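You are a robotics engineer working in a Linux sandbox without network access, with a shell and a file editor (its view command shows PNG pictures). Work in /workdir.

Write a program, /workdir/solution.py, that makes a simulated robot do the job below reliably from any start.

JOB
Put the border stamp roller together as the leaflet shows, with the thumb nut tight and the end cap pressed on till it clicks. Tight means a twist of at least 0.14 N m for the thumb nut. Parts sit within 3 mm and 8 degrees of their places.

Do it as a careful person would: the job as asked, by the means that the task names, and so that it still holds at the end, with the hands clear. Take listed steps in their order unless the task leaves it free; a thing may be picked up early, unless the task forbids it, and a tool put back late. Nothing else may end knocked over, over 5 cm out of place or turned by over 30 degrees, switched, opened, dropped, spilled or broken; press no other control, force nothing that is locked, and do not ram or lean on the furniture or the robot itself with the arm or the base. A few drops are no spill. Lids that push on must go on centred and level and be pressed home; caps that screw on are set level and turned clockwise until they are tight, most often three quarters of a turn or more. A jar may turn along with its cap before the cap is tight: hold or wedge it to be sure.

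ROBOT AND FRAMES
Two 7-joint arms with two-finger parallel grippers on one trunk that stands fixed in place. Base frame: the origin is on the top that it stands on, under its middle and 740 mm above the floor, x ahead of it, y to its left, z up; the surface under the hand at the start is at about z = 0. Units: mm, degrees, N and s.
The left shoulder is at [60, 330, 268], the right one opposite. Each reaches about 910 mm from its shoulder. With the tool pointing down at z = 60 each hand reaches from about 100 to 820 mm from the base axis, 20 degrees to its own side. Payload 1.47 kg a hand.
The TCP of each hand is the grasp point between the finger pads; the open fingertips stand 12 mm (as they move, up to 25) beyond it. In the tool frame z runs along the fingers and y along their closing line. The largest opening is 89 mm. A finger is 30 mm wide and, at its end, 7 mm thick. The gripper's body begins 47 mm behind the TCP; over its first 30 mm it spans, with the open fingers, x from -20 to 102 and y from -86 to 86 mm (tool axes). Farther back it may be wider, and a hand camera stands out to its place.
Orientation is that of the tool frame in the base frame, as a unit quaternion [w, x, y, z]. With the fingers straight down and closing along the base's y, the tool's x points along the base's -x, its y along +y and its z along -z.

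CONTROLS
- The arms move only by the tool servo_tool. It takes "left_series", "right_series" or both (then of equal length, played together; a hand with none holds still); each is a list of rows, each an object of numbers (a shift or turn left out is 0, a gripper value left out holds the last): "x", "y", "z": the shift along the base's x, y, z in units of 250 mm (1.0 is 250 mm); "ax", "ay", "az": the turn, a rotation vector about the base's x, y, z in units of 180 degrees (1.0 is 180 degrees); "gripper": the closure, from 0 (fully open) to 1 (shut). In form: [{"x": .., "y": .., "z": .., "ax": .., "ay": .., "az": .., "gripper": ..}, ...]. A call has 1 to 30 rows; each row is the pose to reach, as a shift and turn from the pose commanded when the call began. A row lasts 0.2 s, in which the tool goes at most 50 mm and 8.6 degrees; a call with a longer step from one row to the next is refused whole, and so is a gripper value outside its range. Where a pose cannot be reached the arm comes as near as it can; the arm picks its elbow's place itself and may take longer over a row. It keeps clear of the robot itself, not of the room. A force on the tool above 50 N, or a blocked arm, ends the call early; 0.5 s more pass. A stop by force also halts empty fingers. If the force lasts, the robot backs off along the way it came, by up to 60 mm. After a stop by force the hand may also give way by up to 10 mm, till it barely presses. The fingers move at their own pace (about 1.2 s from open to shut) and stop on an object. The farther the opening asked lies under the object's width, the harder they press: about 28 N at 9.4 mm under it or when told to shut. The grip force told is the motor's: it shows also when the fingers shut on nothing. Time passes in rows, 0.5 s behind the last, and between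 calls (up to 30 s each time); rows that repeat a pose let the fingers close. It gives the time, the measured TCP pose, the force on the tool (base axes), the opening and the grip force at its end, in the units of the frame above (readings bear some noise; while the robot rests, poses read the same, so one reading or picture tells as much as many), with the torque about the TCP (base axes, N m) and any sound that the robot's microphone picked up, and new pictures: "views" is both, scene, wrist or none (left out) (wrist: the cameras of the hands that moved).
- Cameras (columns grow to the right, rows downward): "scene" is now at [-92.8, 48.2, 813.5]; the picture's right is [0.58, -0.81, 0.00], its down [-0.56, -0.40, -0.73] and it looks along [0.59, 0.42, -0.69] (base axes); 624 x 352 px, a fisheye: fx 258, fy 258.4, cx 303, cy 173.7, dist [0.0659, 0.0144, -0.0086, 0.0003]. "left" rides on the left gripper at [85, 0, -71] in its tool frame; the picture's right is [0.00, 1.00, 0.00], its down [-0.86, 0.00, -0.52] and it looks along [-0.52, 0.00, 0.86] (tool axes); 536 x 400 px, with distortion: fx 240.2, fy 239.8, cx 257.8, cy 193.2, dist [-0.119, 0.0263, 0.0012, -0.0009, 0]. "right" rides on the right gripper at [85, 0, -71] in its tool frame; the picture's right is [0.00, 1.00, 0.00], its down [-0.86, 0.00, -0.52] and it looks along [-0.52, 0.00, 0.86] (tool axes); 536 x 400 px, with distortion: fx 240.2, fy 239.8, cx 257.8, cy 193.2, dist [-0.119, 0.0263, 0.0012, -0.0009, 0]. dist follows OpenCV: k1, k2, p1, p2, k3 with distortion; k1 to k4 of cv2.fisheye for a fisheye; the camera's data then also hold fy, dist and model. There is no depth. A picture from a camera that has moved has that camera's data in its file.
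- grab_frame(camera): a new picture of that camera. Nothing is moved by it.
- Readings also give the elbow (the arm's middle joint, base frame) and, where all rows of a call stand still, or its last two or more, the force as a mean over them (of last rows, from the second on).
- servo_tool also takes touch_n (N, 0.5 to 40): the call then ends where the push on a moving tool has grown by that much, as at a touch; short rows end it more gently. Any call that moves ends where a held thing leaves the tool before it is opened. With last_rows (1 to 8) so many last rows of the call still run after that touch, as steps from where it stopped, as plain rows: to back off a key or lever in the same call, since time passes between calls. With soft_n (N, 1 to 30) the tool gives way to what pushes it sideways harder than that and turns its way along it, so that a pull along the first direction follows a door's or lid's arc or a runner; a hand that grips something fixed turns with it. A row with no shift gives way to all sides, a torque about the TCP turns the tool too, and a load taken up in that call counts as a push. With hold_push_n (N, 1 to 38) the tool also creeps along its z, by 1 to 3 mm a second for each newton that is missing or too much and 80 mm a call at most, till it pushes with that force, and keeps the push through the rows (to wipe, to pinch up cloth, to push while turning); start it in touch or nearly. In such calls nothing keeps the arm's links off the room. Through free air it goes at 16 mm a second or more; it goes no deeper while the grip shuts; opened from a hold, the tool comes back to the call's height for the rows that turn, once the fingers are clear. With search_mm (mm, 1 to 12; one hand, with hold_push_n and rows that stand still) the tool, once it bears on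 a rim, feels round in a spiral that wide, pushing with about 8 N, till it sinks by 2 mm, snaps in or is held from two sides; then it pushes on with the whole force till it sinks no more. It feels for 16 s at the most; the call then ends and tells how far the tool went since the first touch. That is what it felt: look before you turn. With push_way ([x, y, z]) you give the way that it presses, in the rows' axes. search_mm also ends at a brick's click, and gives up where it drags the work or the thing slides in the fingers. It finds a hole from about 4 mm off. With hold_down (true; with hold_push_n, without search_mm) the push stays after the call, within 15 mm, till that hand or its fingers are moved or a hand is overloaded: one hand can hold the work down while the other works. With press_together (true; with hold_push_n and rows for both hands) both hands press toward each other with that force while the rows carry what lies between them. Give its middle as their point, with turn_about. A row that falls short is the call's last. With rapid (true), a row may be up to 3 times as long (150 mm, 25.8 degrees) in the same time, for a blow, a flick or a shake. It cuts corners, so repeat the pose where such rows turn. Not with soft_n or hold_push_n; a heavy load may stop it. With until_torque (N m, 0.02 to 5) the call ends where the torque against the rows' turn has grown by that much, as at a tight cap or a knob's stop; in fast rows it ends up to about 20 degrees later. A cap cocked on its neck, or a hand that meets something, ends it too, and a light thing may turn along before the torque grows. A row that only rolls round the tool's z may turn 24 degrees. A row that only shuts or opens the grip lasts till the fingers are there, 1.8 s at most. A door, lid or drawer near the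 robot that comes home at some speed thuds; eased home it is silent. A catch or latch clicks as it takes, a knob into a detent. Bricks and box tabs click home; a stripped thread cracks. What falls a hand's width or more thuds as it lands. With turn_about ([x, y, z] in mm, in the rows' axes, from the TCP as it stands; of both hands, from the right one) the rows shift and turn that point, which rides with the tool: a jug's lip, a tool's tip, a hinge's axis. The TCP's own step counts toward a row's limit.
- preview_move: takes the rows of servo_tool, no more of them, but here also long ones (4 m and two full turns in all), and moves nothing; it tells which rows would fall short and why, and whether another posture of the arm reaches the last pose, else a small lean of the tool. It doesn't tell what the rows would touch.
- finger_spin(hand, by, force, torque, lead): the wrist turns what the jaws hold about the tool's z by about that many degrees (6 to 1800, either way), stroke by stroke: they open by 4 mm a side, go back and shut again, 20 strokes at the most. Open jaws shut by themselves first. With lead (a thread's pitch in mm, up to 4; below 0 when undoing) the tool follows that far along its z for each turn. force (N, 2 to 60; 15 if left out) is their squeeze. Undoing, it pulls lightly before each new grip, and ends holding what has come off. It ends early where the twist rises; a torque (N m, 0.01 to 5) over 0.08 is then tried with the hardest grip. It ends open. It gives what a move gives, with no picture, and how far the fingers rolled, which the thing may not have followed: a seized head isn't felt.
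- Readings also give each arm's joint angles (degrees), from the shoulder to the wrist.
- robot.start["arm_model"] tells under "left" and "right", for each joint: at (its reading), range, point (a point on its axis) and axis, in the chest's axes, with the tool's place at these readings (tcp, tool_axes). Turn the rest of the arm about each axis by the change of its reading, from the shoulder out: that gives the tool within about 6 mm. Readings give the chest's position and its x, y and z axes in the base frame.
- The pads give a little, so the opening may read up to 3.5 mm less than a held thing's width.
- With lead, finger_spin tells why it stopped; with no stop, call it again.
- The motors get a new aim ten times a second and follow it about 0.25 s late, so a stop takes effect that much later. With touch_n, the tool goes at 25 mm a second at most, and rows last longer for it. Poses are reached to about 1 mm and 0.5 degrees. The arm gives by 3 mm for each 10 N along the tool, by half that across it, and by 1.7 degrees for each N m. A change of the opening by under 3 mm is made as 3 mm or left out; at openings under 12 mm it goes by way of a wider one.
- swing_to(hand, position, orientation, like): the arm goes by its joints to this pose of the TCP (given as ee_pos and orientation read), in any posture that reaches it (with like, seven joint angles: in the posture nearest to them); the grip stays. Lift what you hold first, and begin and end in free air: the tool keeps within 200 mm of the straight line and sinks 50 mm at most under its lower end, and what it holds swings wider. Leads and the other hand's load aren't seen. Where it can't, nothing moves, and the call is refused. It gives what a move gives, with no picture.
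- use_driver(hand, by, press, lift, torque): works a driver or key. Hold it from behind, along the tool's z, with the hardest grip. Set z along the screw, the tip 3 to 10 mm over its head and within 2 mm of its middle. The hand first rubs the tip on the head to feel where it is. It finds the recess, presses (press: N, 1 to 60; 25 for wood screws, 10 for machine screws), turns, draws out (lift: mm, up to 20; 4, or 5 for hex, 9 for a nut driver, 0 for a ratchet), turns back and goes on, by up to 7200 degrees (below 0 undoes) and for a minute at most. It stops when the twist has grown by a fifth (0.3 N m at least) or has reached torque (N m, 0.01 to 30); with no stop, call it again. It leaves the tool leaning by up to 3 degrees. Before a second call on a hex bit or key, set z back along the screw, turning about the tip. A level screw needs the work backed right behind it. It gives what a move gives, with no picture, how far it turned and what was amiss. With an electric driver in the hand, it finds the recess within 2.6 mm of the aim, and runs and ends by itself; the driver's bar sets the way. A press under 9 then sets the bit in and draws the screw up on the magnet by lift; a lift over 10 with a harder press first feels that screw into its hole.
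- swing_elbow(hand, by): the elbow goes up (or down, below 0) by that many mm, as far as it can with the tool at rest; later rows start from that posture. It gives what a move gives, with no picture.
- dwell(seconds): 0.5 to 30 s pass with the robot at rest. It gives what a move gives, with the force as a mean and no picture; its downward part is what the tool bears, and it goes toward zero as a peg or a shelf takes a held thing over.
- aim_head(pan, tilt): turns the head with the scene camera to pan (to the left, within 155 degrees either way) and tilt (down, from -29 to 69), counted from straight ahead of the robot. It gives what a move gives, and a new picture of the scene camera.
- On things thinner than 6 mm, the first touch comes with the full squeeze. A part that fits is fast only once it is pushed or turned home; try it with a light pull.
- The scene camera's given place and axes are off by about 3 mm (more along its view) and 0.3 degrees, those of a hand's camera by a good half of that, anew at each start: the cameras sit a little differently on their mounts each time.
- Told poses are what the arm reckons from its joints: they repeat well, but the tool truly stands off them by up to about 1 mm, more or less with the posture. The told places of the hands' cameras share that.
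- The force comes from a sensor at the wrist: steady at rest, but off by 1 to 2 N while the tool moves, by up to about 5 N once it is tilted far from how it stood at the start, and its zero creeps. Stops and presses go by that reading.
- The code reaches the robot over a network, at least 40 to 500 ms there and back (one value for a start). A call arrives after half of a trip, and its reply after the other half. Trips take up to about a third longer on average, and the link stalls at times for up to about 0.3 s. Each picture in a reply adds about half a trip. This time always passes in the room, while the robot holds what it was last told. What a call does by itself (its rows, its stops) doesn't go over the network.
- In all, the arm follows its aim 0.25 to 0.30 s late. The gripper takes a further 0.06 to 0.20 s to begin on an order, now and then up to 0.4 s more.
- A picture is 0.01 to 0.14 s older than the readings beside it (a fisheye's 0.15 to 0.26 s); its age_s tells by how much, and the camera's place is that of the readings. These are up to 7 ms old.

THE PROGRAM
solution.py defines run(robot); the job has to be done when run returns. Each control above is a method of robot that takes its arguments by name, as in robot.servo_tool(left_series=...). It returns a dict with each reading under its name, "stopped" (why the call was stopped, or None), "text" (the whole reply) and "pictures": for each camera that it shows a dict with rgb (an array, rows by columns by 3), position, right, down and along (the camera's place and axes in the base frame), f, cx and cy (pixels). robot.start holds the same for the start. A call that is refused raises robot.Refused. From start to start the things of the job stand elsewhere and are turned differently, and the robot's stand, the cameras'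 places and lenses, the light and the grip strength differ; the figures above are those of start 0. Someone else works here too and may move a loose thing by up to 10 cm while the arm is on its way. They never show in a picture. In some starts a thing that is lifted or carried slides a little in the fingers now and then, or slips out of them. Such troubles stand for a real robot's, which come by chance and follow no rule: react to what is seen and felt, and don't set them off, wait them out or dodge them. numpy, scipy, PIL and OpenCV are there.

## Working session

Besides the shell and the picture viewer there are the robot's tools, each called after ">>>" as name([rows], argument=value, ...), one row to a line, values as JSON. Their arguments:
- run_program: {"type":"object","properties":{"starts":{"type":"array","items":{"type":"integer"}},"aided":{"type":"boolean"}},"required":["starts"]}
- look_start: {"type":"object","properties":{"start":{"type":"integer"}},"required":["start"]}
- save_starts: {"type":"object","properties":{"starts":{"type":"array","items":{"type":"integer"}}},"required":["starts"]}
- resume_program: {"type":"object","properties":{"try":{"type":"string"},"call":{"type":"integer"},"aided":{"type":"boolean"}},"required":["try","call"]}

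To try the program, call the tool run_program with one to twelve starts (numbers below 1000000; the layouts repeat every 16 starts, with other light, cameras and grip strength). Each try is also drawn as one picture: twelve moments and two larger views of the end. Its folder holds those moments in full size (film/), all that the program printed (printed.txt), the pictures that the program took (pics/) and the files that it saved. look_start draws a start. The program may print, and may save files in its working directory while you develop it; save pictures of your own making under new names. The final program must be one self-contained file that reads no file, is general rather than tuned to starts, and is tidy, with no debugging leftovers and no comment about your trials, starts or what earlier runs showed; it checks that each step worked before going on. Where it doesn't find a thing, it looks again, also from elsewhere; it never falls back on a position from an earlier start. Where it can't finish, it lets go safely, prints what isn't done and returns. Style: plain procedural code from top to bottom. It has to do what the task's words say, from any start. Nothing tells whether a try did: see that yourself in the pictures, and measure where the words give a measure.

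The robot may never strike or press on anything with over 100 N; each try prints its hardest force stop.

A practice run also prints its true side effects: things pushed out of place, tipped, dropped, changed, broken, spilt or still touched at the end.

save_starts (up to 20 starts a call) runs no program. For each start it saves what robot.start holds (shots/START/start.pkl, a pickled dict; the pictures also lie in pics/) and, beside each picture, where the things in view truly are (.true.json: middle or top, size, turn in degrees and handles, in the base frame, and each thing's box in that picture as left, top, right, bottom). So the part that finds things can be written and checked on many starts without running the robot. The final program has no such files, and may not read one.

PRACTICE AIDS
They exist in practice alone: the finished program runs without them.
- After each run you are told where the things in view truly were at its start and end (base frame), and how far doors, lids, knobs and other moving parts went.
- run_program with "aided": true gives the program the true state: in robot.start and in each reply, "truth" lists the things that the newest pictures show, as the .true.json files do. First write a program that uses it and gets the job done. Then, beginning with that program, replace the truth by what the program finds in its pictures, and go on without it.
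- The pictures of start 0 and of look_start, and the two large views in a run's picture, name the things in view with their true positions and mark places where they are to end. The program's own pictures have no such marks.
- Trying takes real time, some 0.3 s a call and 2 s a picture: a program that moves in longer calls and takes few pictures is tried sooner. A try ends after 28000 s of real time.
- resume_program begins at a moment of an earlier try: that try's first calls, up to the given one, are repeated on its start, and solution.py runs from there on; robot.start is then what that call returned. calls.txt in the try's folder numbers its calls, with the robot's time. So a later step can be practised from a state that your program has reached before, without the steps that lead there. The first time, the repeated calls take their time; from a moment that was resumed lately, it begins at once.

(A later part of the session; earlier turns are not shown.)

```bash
    return to_base(tool, origin), tool[1] @ axes


def pick_up(name, pose, grip):
    part, position = PARTS[name], grip['position']
    width, reach = 2 * part['radius'], half_height(part, pose[1][2, 2])
    lowest = to_base((position, tool_axes(grip['heading'], grip['lean'])), finger_points(width))[:, 2].min()
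    above = position + (pose[0][2] + reach + 7 - lowest) * UP
    job['tried grips'].append((pose[0], grip['heading'], grip['lean']))
    travel(above, grip['heading'], grip['lean'], opening=width + grip['room'])
    view, shapes = take_view(), [part_shape(name)]
    seen = fit([view], shapes, pose, np.eye(6)[:2], (8, 5, 3))
    if apart(seen[0], pose[0]) > 3.5 or agreement([view], shapes, seen) < 0.2:
        forget(name, pose[0])
        raise RuntimeError(f'the {name} is no longer where it was')
    settle_at(above, 0.6)
    if glide(position, 4, touch_n=4) and hand()[0][2] > position[2] + 2:
        raise RuntimeError(f'the fingers met something beside the {name}')
    body = rings([(radius, end * part['height'] / 2) for end in (-1, 1)
                  for radius in np.linspace(0, part['radius'], 3)], 16)
    close_on(name, width, pose, body)
    job['tried grips'].pop()
    forget(name, pose[0])
    if pose[0][2] - reach < 5:
        vacate(pose[0], part['radius'] + 3)


def free_spot(heights, lean):
    """A clear place within easy reach for the held thing: the hand's position and heading."""
    held, (origin, old_heading, _) = job['held'], hand()
    attitude = tool_axes(0, lean)
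    pose = (attitude @ held['pose'][0], attitude @ held['pose'][1])
    if held['name'] == 'frame':
        spine = to_base(pose, grid([0, INNER_AXLE, 70, 100, 130, 160, 190], [0], [0]))
        rooms, slim = np.array([62, 45, 36, 36, 36, 40, 45]), 34
    else:
        spine, slim = pose[0][None], 0
        rooms = np.array([PARTS[held['name']]['radius'] + 42])
    blocked = heights.copy()
    for place, radius, _ in COLUMNS:
        stamp(blocked, place, radius, 99)
    room = cv2.distanceTransform((blocked == 0).astype(np.uint8), cv2.DIST_L2, 3) * CELL
    body = hand_points(held['width'] + 12)
    height = max(-(held['body'] @ attitude[2]).min(), 1.5 - (hand_points(held['width']) @ attitude[2]).min())
    spots = grid(np.arange(130, 480, 15), np.arange(-200, 800, 15), [height])
    heights, twist, options = widened(heights, 10), present_twist(), []
    for heading in old_heading + np.arange(0, 360, 15):
        points = spots[:, None] + spine @ turn(heading * UP).T
        work = points[:, :2]
        swing = twist_of(spots, heading) - twist
        costs = (0.06 * apart(spots, origin) + 0.05 * abs(swing)
                 + 2 * excess(rooms - room[cells(points)]).max(1)
                 + (excess(abs(apart(work, SHOULDER) - 400) - 125) + 2 * apart(kept_off(work), work)).max(1))
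        for index in np.argsort(costs)[:25]:
            spot = spots[index]
            cost = costs[index] + 4 * strain(spot, heading, lean)
            cost += 4 * excess(depth_in(heights, to_base((spot, tool_axes(heading, lean)), body)))
            total = swing[index] + wrap(bearing(spot - SHOULDER) - bearing(origin - SHOULDER))
            for share in np.linspace(0.15, 0.85, 6) if slim else ():
                passing = (kept_off(origin + share * (spot - origin), (origin, spot))
                           + np.outer(spine[:, 0], unit(old_heading + share * total)))
                cost += 0.6 * excess(slim - room[cells(passing)].min())
                cost += sum(10 * excess(radius + 25 - apart(passing, place).min())
                            for place, radius, _ in COLUMNS)
            options.append((cost, spot, heading))
    return min(options, key=lambda option: option[0])[1:]


def let_go(room=10):
    width, job['held'] = job['held']['width'], None
    set_jaws(width + room)


def put_down(lean):
    """Stand the held thing on a clear place of the table, with the hand at this lean."""
    name = job['held']['name']
    spot, heading = free_spot(obstacles(), lean)
    travel(spot + 16 * UP, heading, lean)
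    glide(spot - 0.5 * UP, 4, touch_n=5)
    place = to_base(held_pose(), [50, 0, 8] if name == 'frame' else [0, 0, 0])
    let_go(14)
    job['sightings'][name].append((1.2, place))
    rise(60)


def fetch(name):
    """Get a part into the plain upright grip, first moving or turning it over where need be."""
    for _ in range(6):
        pose, views = find_part(name)
        grip = plan_grip(name, pose, views[0])
        pick_up(name, pose, grip)
        if grip['plain']:
            return
        put_down(grip['put_lean'])
    raise RuntimeError(f'the {name} would not stand upright')


def frame_is_handy():
    axles = to_base(job['frame'], [(0, 0, 0), (INNER_AXLE, 0, 0)])
    return (apart(kept_off(axles), axles).max() < 1 and apart(axles, SHOULDER).max() < 580
            and obstacles()[patch(axles[0], 90)[0]].max() < 110)


def move_frame():
    """Carry the frame by its bracket to where the arm can work on it."""
    frame, options = job['frame'], []
    body, heights = hand_points(45), obstacles()
    body = body[body[:, 2] < -40]
    for flip, lean in itertools.product((0, 180), range(-42, 19, 6)):
        heading = bearing(frame[1][:, 0]) + flip
        axes = tool_axes(heading, lean)
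        position = to_base(frame, [BRACKET, 0, 33]) - 8 * axes[:, 2]
        cost = (4 * strain(position, heading, lean) + 0.3 * abs(lean)
                + 4 * excess(4 + depth_in(widened(heights, 8), to_base((position, axes), body))))
        options.append((cost, position, heading, lean))
    _, position, heading, lean = min(options, key=lambda option: option[0])
    travel(position + 50 * UP, heading, lean, opening=45)
    if glide(position, 5, touch_n=5):
        raise RuntimeError('the fingers met something beside the frame')
    close_on('frame', 22.0, frame, np.concatenate([grid(range(-20, 101, 12), [-20, 0, 20], [0]),
                                                   grid(range(103, 200, 12), [-10, 10], [24])]))
    job['frame'], job['sightings']['frame'] = None, []
    for x in range(0, int(HANDLE_END), 8):
        vacate(to_base(frame, [x, 0, 0]), 27)
    put_down(lean)


def ready_frame():
    if job['frame'] is None:
        find_frame()
    for _ in range(2):
        if frame_is_handy():
            return
        move_frame()
        find_frame()
E
cat > g_job.py <<'E'


# ---------------------------------------------------------------- assembling

def underside():
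    return held_pose()[0][2] - PARTS[job['held']['name']]['height'] / 2


def over_axle(axle, height):
    """The hand position that centres the held part on an axle, with its underside this high."""
    middle = to_base(job['frame'], [axle, 0, height + PARTS[job['held']['name']]['height'] / 2])
    return middle - tool_axes(*job['attitude']) @ job['held']['pose'][0]


def slide_in_hand(view):
    """How far the held part seems to have shifted in the fingers since it was gripped."""
    pose, shapes, axes = held_pose(), [part_shape(job['held']['name'])], tool_pose()[1]
    seen = fit([view], shapes, pose, np.hstack([axes.T[:2], np.zeros((2, 3))]), (12, 8, 4, 2))
    return (seen[0] - pose[0]) @ axes[:, 0], agreement([view], shapes, seen)


def feel_for_axle(radius):
    """Rub the part lightly round a spiral, out and in again, so that its hole finds the axle."""
    share = np.linspace(0, 1, 24)
    shifts = unit(1080 * share) * (radius * np.sin(0.95 * np.pi * share) ** 0.7)[:, None]
    servo([row(shift) for shift in shifts - np.outer(0.6 + 0.6 * share, UP)])


def thread_on(step):
    """Lower the held part onto its axle; tells whether it went on."""
    name, axle, safely_on, seat = step
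    view = check_frame(axle)
    slide, quality = slide_in_hand(view)
    if abs(slide) > 2.0 or quality < 0.2:
        raise RuntimeError(f'the {name} has shifted in the fingers')
    travel(over_axle(axle, AXLE_TIP + 8), job['attitude'][0])
    settle_at(over_axle(axle, AXLE_TIP + 8))
    pose, quality = fit_frame(take_view(), job['frame'])
    if apart(pose[0], job['frame'][0]) > 3 or quality < 0.15:
        return False
    aim = over_axle(axle, seat + 0.5)
    neighbours = obstacles()
    window, points = patch(aim, 30)
    neighbours[window][apart(points, aim) < 30] = 0
    fingers = to_base((aim, tool_axes(*job['attitude'])), hand_points(job['held']['width'] + 10))
    depth = min(seat + 0.5 + excess(depth_in(neighbours, fingers)), max(seat, safely_on - 12))
    for radius in (1.8, 1.8, 2.6, 3.4, None):
        glide(hand()[0] + (depth - underside()) * UP, 4, touch_n=3)
        if underside() < safely_on:
            return True
        if radius:
            feel_for_axle(radius)
    glide(hand()[0] + (AXLE_TIP + 12 - underside()) * UP, 6)
    return False


def press(force, pushed):
    """Bear straight down with this force; gives the push commanded so far.

    The arm gives outward under load, so the aim moves inward as it moves down.
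    """
    for _ in range(4):
        felt = np.array(job['reading']['left_wrist_force']) - job['force zero']
        if abs(felt[2] - force) < 1.5:
            break
        position = hand()[0]
        outward = unit(bearing(position - SHOULDER))
        sink = np.clip(force - felt[2], -12, 12) * (0.22 + apart(position, SHOULDER) / 1500)
        shift = -sink * (UP + 0.7 * outward) + 0.35 * at_height(felt, 0)
        if servo([row(share * shift) for share in (0.33, 0.67, 1, 1)]):
            raise RuntimeError('the press was stopped')
        pushed = pushed + shift
    return pushed


def ease_off(pushed):
    servo([row(-share * pushed) for share in (0.33, 0.67, 1)])


def screw_rows(angle, pace):
    """Rows that turn the nut clockwise and follow its thread down."""
    return [row(-turned * THREAD_PITCH / 360 * UP, -turned * UP)
            for turned in np.linspace(0, angle, int(np.ceil(angle / pace)) + 1)[1:]]


def regrip_nut(height):
    """Open, wind the wrist back by whole flats of the nut and grip it again at this height."""
    width = 2 * PARTS['thumb nut']['radius']
    angle, lift = 30 * ((158 - present_twist()) // 30), (height - hand()[0][2]) * UP
    back = [row(lift, turned * UP) for turned in np.linspace(0, angle, int(abs(angle) / 23) + 2)]
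    servo([row(opening=width + 9)] + back + [row(lift, angle * UP, width - 12)])
    if abs(job['reading']['left_opening'] - width) > 3:
        raise RuntimeError('the thumb nut is not between the fingers')


def tighten_nut(height):
    """Turn the nut slowly while pressing the frame onto the table; gives the twist it bore."""
    regrip_nut(height)
    job['force zero'] = np.array(job['reading']['left_wrist_force'])
    pushed, twist = press(17, np.zeros(3)), 0.0
    if servo(screw_rows(180, 6), until_torque=0.1):
        for force in (17, 20, 23):
            pushed, twists = press(force, pushed), []
            for _ in range(3):
                servo(screw_rows(3, 1.5))
                twists.append(job['reading']['left_wrist_torque'][2] - job['twist zero'])
            if hand()[0][2] > height - 3:
                twist = max(twist, np.median(twists))
            if twist > 1.3 * TIGHT:
                break
    ease_off(pushed)
    return twist


def screw_nut_home():
    """Run the nut down its thread, stopping short of the seat, and then make it tight."""
    job['held'] = None
    top, turned, zeros = hand()[0][2] - 0.3, 0.0, []
    while turned < THREAD_TURN - 101:
        regrip_nut(top - turned * THREAD_PITCH / 360)
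        zeros.append(job['reading']['left_wrist_torque'][2])
        stroke = min(present_twist() + 155, THREAD_TURN - 100 - turned)
        stopped = servo(screw_rows(stroke, 23), until_torque=0.12)
        turned += stroke
    job['twist zero'] = np.mean(zeros)
    for _ in range(8):
        if tighten_nut(top - THREAD_TURN * THREAD_PITCH / 360) > 1.15 * TIGHT:
            job['unfinished'].remove('tightening the thumb nut')
            break
    set_jaws(2 * PARTS['thumb nut']['radius'] + 10)


def clicked():
    return any('snap' in sound or 'click' in sound for sound in job['sounds'])


def press_cap():
    """Press on the cap's dome with the shut fingertips until it clicks."""
    if not clicked():
        check_frame(INNER_AXLE)
        dome = to_base(job['frame'], home(STEPS[-1])) + (PARTS['end cap']['height'] / 2 + fingertip(0)) * UP
        travel(dome + 10 * UP, job['attitude'][0], opening=0.0)
        settle_at(dome + 10 * UP)
        job['force zero'] = np.array(job['reading']['left_wrist_force'])
        if not glide(dome - 3 * UP, 2, touch_n=3):
            raise RuntimeError('the fingertips did not meet the end cap')
        pushed = np.zeros(3)
        for force in (12, 22, 32, 38, 43):
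            if not clicked():
                pushed = press(force, pushed)
        ease_off(pushed)
        rise(20)
    if not clicked():
        raise RuntimeError('the end cap did not click')
    job['unfinished'].remove('pressing the end cap on')


def is_mounted(step):
    """Look whether a step's part sits in its place on the axle."""
    name, axle = step[:2]
    before = job['frame']
    job['mounted'].append(step)
    try:
        view = check_frame(axle)
    except RuntimeError:
        job['frame'] = before
        return False
    finally:
        job['mounted'].pop()
    shapes, place = [part_shape(name)], to_base(job['frame'], home(step))
    seen = fit([view], shapes, (place, np.eye(3)), np.eye(6)[:2], (5, 3, 2))
    return apart(seen[0], place) < 2.5 and agreement([view], shapes, seen) > 0.4


def mount(step):
    name = step[0]
    if not (job['released'] is step and is_mounted(step)):
        ready_frame()
        fetch(name)
        job['sounds'].clear()
        job['released'] = step
        if not (thread_on(step) or thread_on(step)):
            raise RuntimeError(f'the {name} did not go onto its axle')
        if name == 'thumb nut':
            screw_nut_home()
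        else:
            let_go()
        glide(at_height(hand()[0], LOOK_HEIGHT))
        if not is_mounted(step):
            raise RuntimeError(f'the {name} does not sit in its place')
    job['mounted'].append(step)
    forget(name, to_base(job['frame'], home(step)))


def recover():
    """Free the hand, lift it clear and see how things stand around it."""
    if job['held']:
        put_down(job['attitude'][1])
    elif job['reading']['left_gripper_force'] > 5:
        set_jaws(job['reading']['left_opening'] + 10)
    place = at_height(hand()[0], 0)
    glide(at_height(place, max(hand()[0][2], LOOK_HEIGHT)))
    look_around(place)


def persist(tries, action, *arguments):
    """Try an action until it works; tells whether it did."""
    for _ in range(tries):
        try:
            if job['upset']:
                recover()
            job['upset'] = False
            action(*arguments)
            return True
        except (RuntimeError, job['robot'].Refused) as trouble:
            print(f'Setback: {trouble}.')
            job['upset'] = True
    return False


def run(robot):
    names = ['frame', *PARTS]
    job.clear()
    job.update({'robot': robot, 'reading': robot.start, 'sounds': [], 'upset': False,
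                'mount': np.zeros(6), 'table tones': [], 'surveys': 0,
                'ground': np.full(MAP_SHAPE, 255, np.uint8),
                'sightings': {name: [] for name in names}, 'misses': {name: [] for name in names},
                'searches': dict.fromkeys(names, 0), 'tried grips': [],
                'frame': None, 'held': None, 'released': None, 'mounted': [],
                'unfinished': ['tightening the thumb nut', 'pressing the end cap on']})
    job['attitude'] = hand()[1:]
    park_right_arm()
    persist(2, survey)
    persist(4, calibrate)
    if all(persist(12, mount, step) for step in STEPS):
        persist(4, press_cap)
    persist(2, rise, 90)
    left = [f'fitting the {step[0]}' for step in STEPS[len(job['mounted']):]] + job['unfinished']
    print('Not done: ' + ', '.join(left) + '.' if left else 'The roller is put together.')
E
cd ../dev; cat > wrap.py <<'E'


# ================= DEV HARNESS =================
import pickle as _pk, sys as _sys, zlib as _zl, traceback as _tb, time as _time
np.set_printoptions(precision=2, suppress=True, linewidth=250)
_D = {'n': 0, 'truth': {}, 'depth': 0, 'calls': 0, 'last': []}
def _fmt(a):
    if isinstance(a, dict) and 'colours' in a and 'pose' in a: return 'V%d' % a.get('id', -1)
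    if isinstance(a, dict): return '{' + ' '.join(f'{k}={_fmt(v)}' for k, v in a.items()) + '}'
    if isinstance(a, (list, tuple)): return '(' + ' '.join(_fmt(v) for v in a[:8]) + ')'
    if isinstance(a, np.ndarray):
        if a.shape == (3, 3): return 'R<x%.1f t%.0f@%.0f>' % (bearing(a[:, 0]), np.degrees(np.arccos(a[2, 2].clip(-1, 1))), bearing(a[:, 2]))
        return '[' + ' '.join('%.1f' % v for v in a.ravel()) + ']' if a.size < 9 else 'arr'
    if isinstance(a, (float, np.floating)): return '%.2f' % a
    return str(a)
def _log(*a):
    _D['f'].write('%6.1f #%d ' % (job['reading']['t'] if 'reading' in job else 0, _D['calls']) + '  ' * _D['depth'] + ' '.join(_fmt(v) for v in a) + '\n'); _D['f'].flush()
def _state():
    r = job['reading']; return '%s F%s Tz%.2f w%.1f J%s' % (_fmt(hand()), _fmt(np.array(r['left_wrist_force'])), r['left_wrist_torque'][2], r['left_opening'], [round(v) for v in r['left_joint angles']])
def _tr(name):
    k = {'frame': 'frame', 'ink roller': 'ink'}.get(name, name.split()[0])
    return ' '.join('T%s y%.0f t%.0f' % ([round(c) for c in t['centre']], t['yaw'], t.get('tilt', 0)) + ('ax' + _fmt(np.array(t['centre'][:2]) + 89 * unit(t['yaw'])[:2]) if k == 'frame' else '') for t in _D['last'] if k in t['name'])
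class _Robot:
    def __init__(s, r): s.r = r; s.start = r.start; s.Refused = r.Refused
    def __getattr__(s, k):
        def f(**kw):
            r = getattr(s.r, k)(**kw); _D['calls'] += 1
            if k == 'grab_frame':
                _D['n'] += 1; d = dict(r['pictures']['left']); d['truth'] = _D['last'] = r.get('truth') or []
                d['state'] = {a: b for a, b in job['reading'].items() if a not in ('pictures', 'truth')}
                d['job'] = {a: job[a] for a in ('mount', 'frame', 'held', 'mounted', 'table tones')}
                d['png'] = cv2.imencode('.png', d.pop('rgb'))[1]; _pk.dump(d, open('v%03d.pkl' % _D['n'], 'wb'))
            else:
                odd = [l[:150] for l in r['text'].split('\n') if not l.startswith(('t:', 'left_', 'right_', 'chest', 'head', 'stops so far')) and 'joints allow' not in l and 'as much as was asked' not in l]
                if odd or k != 'servo_tool': _log('!', k, str(odd), str([round(v) for v in r['left_joint angles']]))
            return r
        return f
def _trace(name, state=False, truth=None):
    g = globals()[name]
    def f(*a, **kw):
        _D['depth'] += 1; t0 = _time.process_time()
        try: r = g(*a, **kw)
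        except Exception as e:
            _D['depth'] -= 1; _log(name, a, 'RAISED', repr(e)[:200], _state()); raise
        _D['depth'] -= 1; dt = _time.process_time() - t0
        _log(name, a, kw or '', '->', r, _state() if state else '', _tr(truth(a)) if truth else '', 'cpu%.1f' % dt if dt > 1 else ''); return r
    globals()[name] = f
_tv = take_view
def take_view():
    v = _tv(); v['id'] = _D['n']; return v
_gl = glide
def glide(p, step=30.0, **kw):
    r = _gl(p, step, **kw)
    if kw: _log('touch-glide', np.array(p), r, 'under %.1f' % underside() if job['held'] and job['held']['name'] != 'frame' else '', _state())
    return r
_sv = servo
def servo(rows, **kw):
    r = _sv(rows, **kw)
    if _sys._getframe(1).f_code.co_name in ('tighten_nut', 'screw_nut_home', 'run_nut_down'): _log('  turn', rows[-1]['az'] * 180, r, _state())
    return r
_mt = mount
def mount(step):
    _pk.dump({k: v for k, v in job.items() if k not in ('robot', 'reading')}, open('job%d.pkl' % _D['calls'], 'wb')); _log('=== MOUNT', step)
    return _mt(step)
for _n in 'survey plan_grip free_spot slide_in_hand feel_for_axle recover'.split(): _trace(_n)
for _n in 'close_on press put_down press_cap'.split(): _trace(_n, True)
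_trace('fit_part', truth=lambda a: a[1]); _trace('fit_frame', truth=lambda a: 'frame'); _trace('is_mounted', truth=lambda a: a[0][0]); _trace('tighten_nut', True)
_cb = calibrate
def calibrate():
    _cb(); _log('mount', str(job['mount']))
_pr = print
def print(*a):
    _pr(*a); _log('PRINT', *a, _state())
_run = run
def run(robot):
    _D['f'] = open('log.txt', 'w')
    try: (_alt if '_alt' in globals() else _run)(_Robot(robot))
    except Exception: _log(_tb.format_exc()); raise
E
cat > exp_see.py <<'E'
def _alt(robot):
    global mount, press_cap
    def mount(step):
        if step is STEPS[0]: ready_frame(); check_frame(0)
        pose, views = find_part(step[0]); grip = plan_grip(step[0], pose, views[0])
        if not grip['plain']:
            pick_up(step[0], pose, grip); put_down(grip['put_lean']); pose, views = find_part(step[0]); grip = plan_grip(step[0], pose, views[0])
        if step[0] == 'spacer': job['misses']['spacer'] += [pose[0]] * 6
    def press_cap(): pass
    _p = persist
    globals()['persist'] = lambda n, *a: _p(min(n, 3), *a) or True
    _run(robot)
E
cat > /workdir/dev/mk.sh <<'E'
#!/bin/bash
cd /workdir; cat src/[a-z]_*.py > solution.py
for f in "$@"; do cat dev/$f.py >> solution.py; done
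python3 -c "import ast;ast.parse(open('/workdir/solution.py').read())"; wc -l solution.py; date
E
chmod +x mk.sh; ./mk.sh wrap exp_see
cat > t3.py <<'E'
exec(open('/workdir/dev/off.py').read())
from mont import mont
ims=[]
for r in runs:
    reset(); names=['frame',*PARTS]; job.update({'ground': np.full(MAP_SHAPE, 255, np.uint8),'sightings': {name: [] for name in names}, 'misses': {name: [] for name in names},'frame':None,'tried grips':[]})
    t0=time.time()
    for f in sorted(glob.glob(r+'/s[0-9].pkl')): remember(vw(f))
    t1=time.time(); H=obstacles(); t2=time.time()
    ims.append(cv2.resize(cv2.applyColorMap(H.astype(np.uint8),cv2.COLORMAP_JET)[::-1,::-1],(400,210),interpolation=cv2.INTER_AREA))
    o=[]
    for f in sorted(glob.glob(r+'/c[0-9]*.pkl')):
        v=vw(f); k=f.split('_')[-1][:-4]; name=[a for a,b in TN.items() if b==k][0]
        if k=='frame': continue
        t=min([t for t in v['truth'] if k in t['name']],key=lambda t:apart(t['centre'],v['pose'][0]))
        if t['tilt']>10: continue
        t3=time.time(); g=plan_grip(name,(np.array(t['centre']),np.eye(3)),v)
        if g['cost']>8: o.append('%s c%.0f l%d room%d %s %.1fs'%(k,g['cost'],g['lean'],g['room'],g['plain'],time.time()-t3))
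    print(r[-7:],'%.2f %.2f'%(t1-t0,t2-t1),o)
mont(ims,4,'/tmp/m.png')
E
python3 t3.py
```

```text
1442 solution.py
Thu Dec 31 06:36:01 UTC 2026
_start0 0.35 0.01 ['ink c22 l0 room12 False 0.2s', 'blue c33 l32 room12 False 0.3s']
_start1 0.22 0.01 ['spacer c76 l0 room12 False 0.6s']
start18 0.24 0.01 []
_start3 0.23 0.01 ['spacer c38 l0 room12 False 0.3s']
_start4 0.23 0.01 []
_start5 0.30 0.01 ['ink c22 l-12 room12 False 0.3s']
_start6 0.22 0.01 []
_start7 0.21 0.01 []
_start8 0.23 0.01 []
_start9 0.22 0.01 ['spacer c55 l32 room12 False 0.6s']
start10 0.21 0.01 []
start11 0.22 0.01 []
start12 0.21 0.01 ['yellow c26 l0 room12 False 0.1s']
start13 0.31 0.01 ['ink c22 l-12 room12 False 0.2s', 'thumb c27 l12 room12 False 0.2s']
start14 0.30 0.01 ['end c32 l22 room12 False 0.3s', 'spacer c37 l32 room12 False 0.1s']
start15 0.23 0.01 []
```

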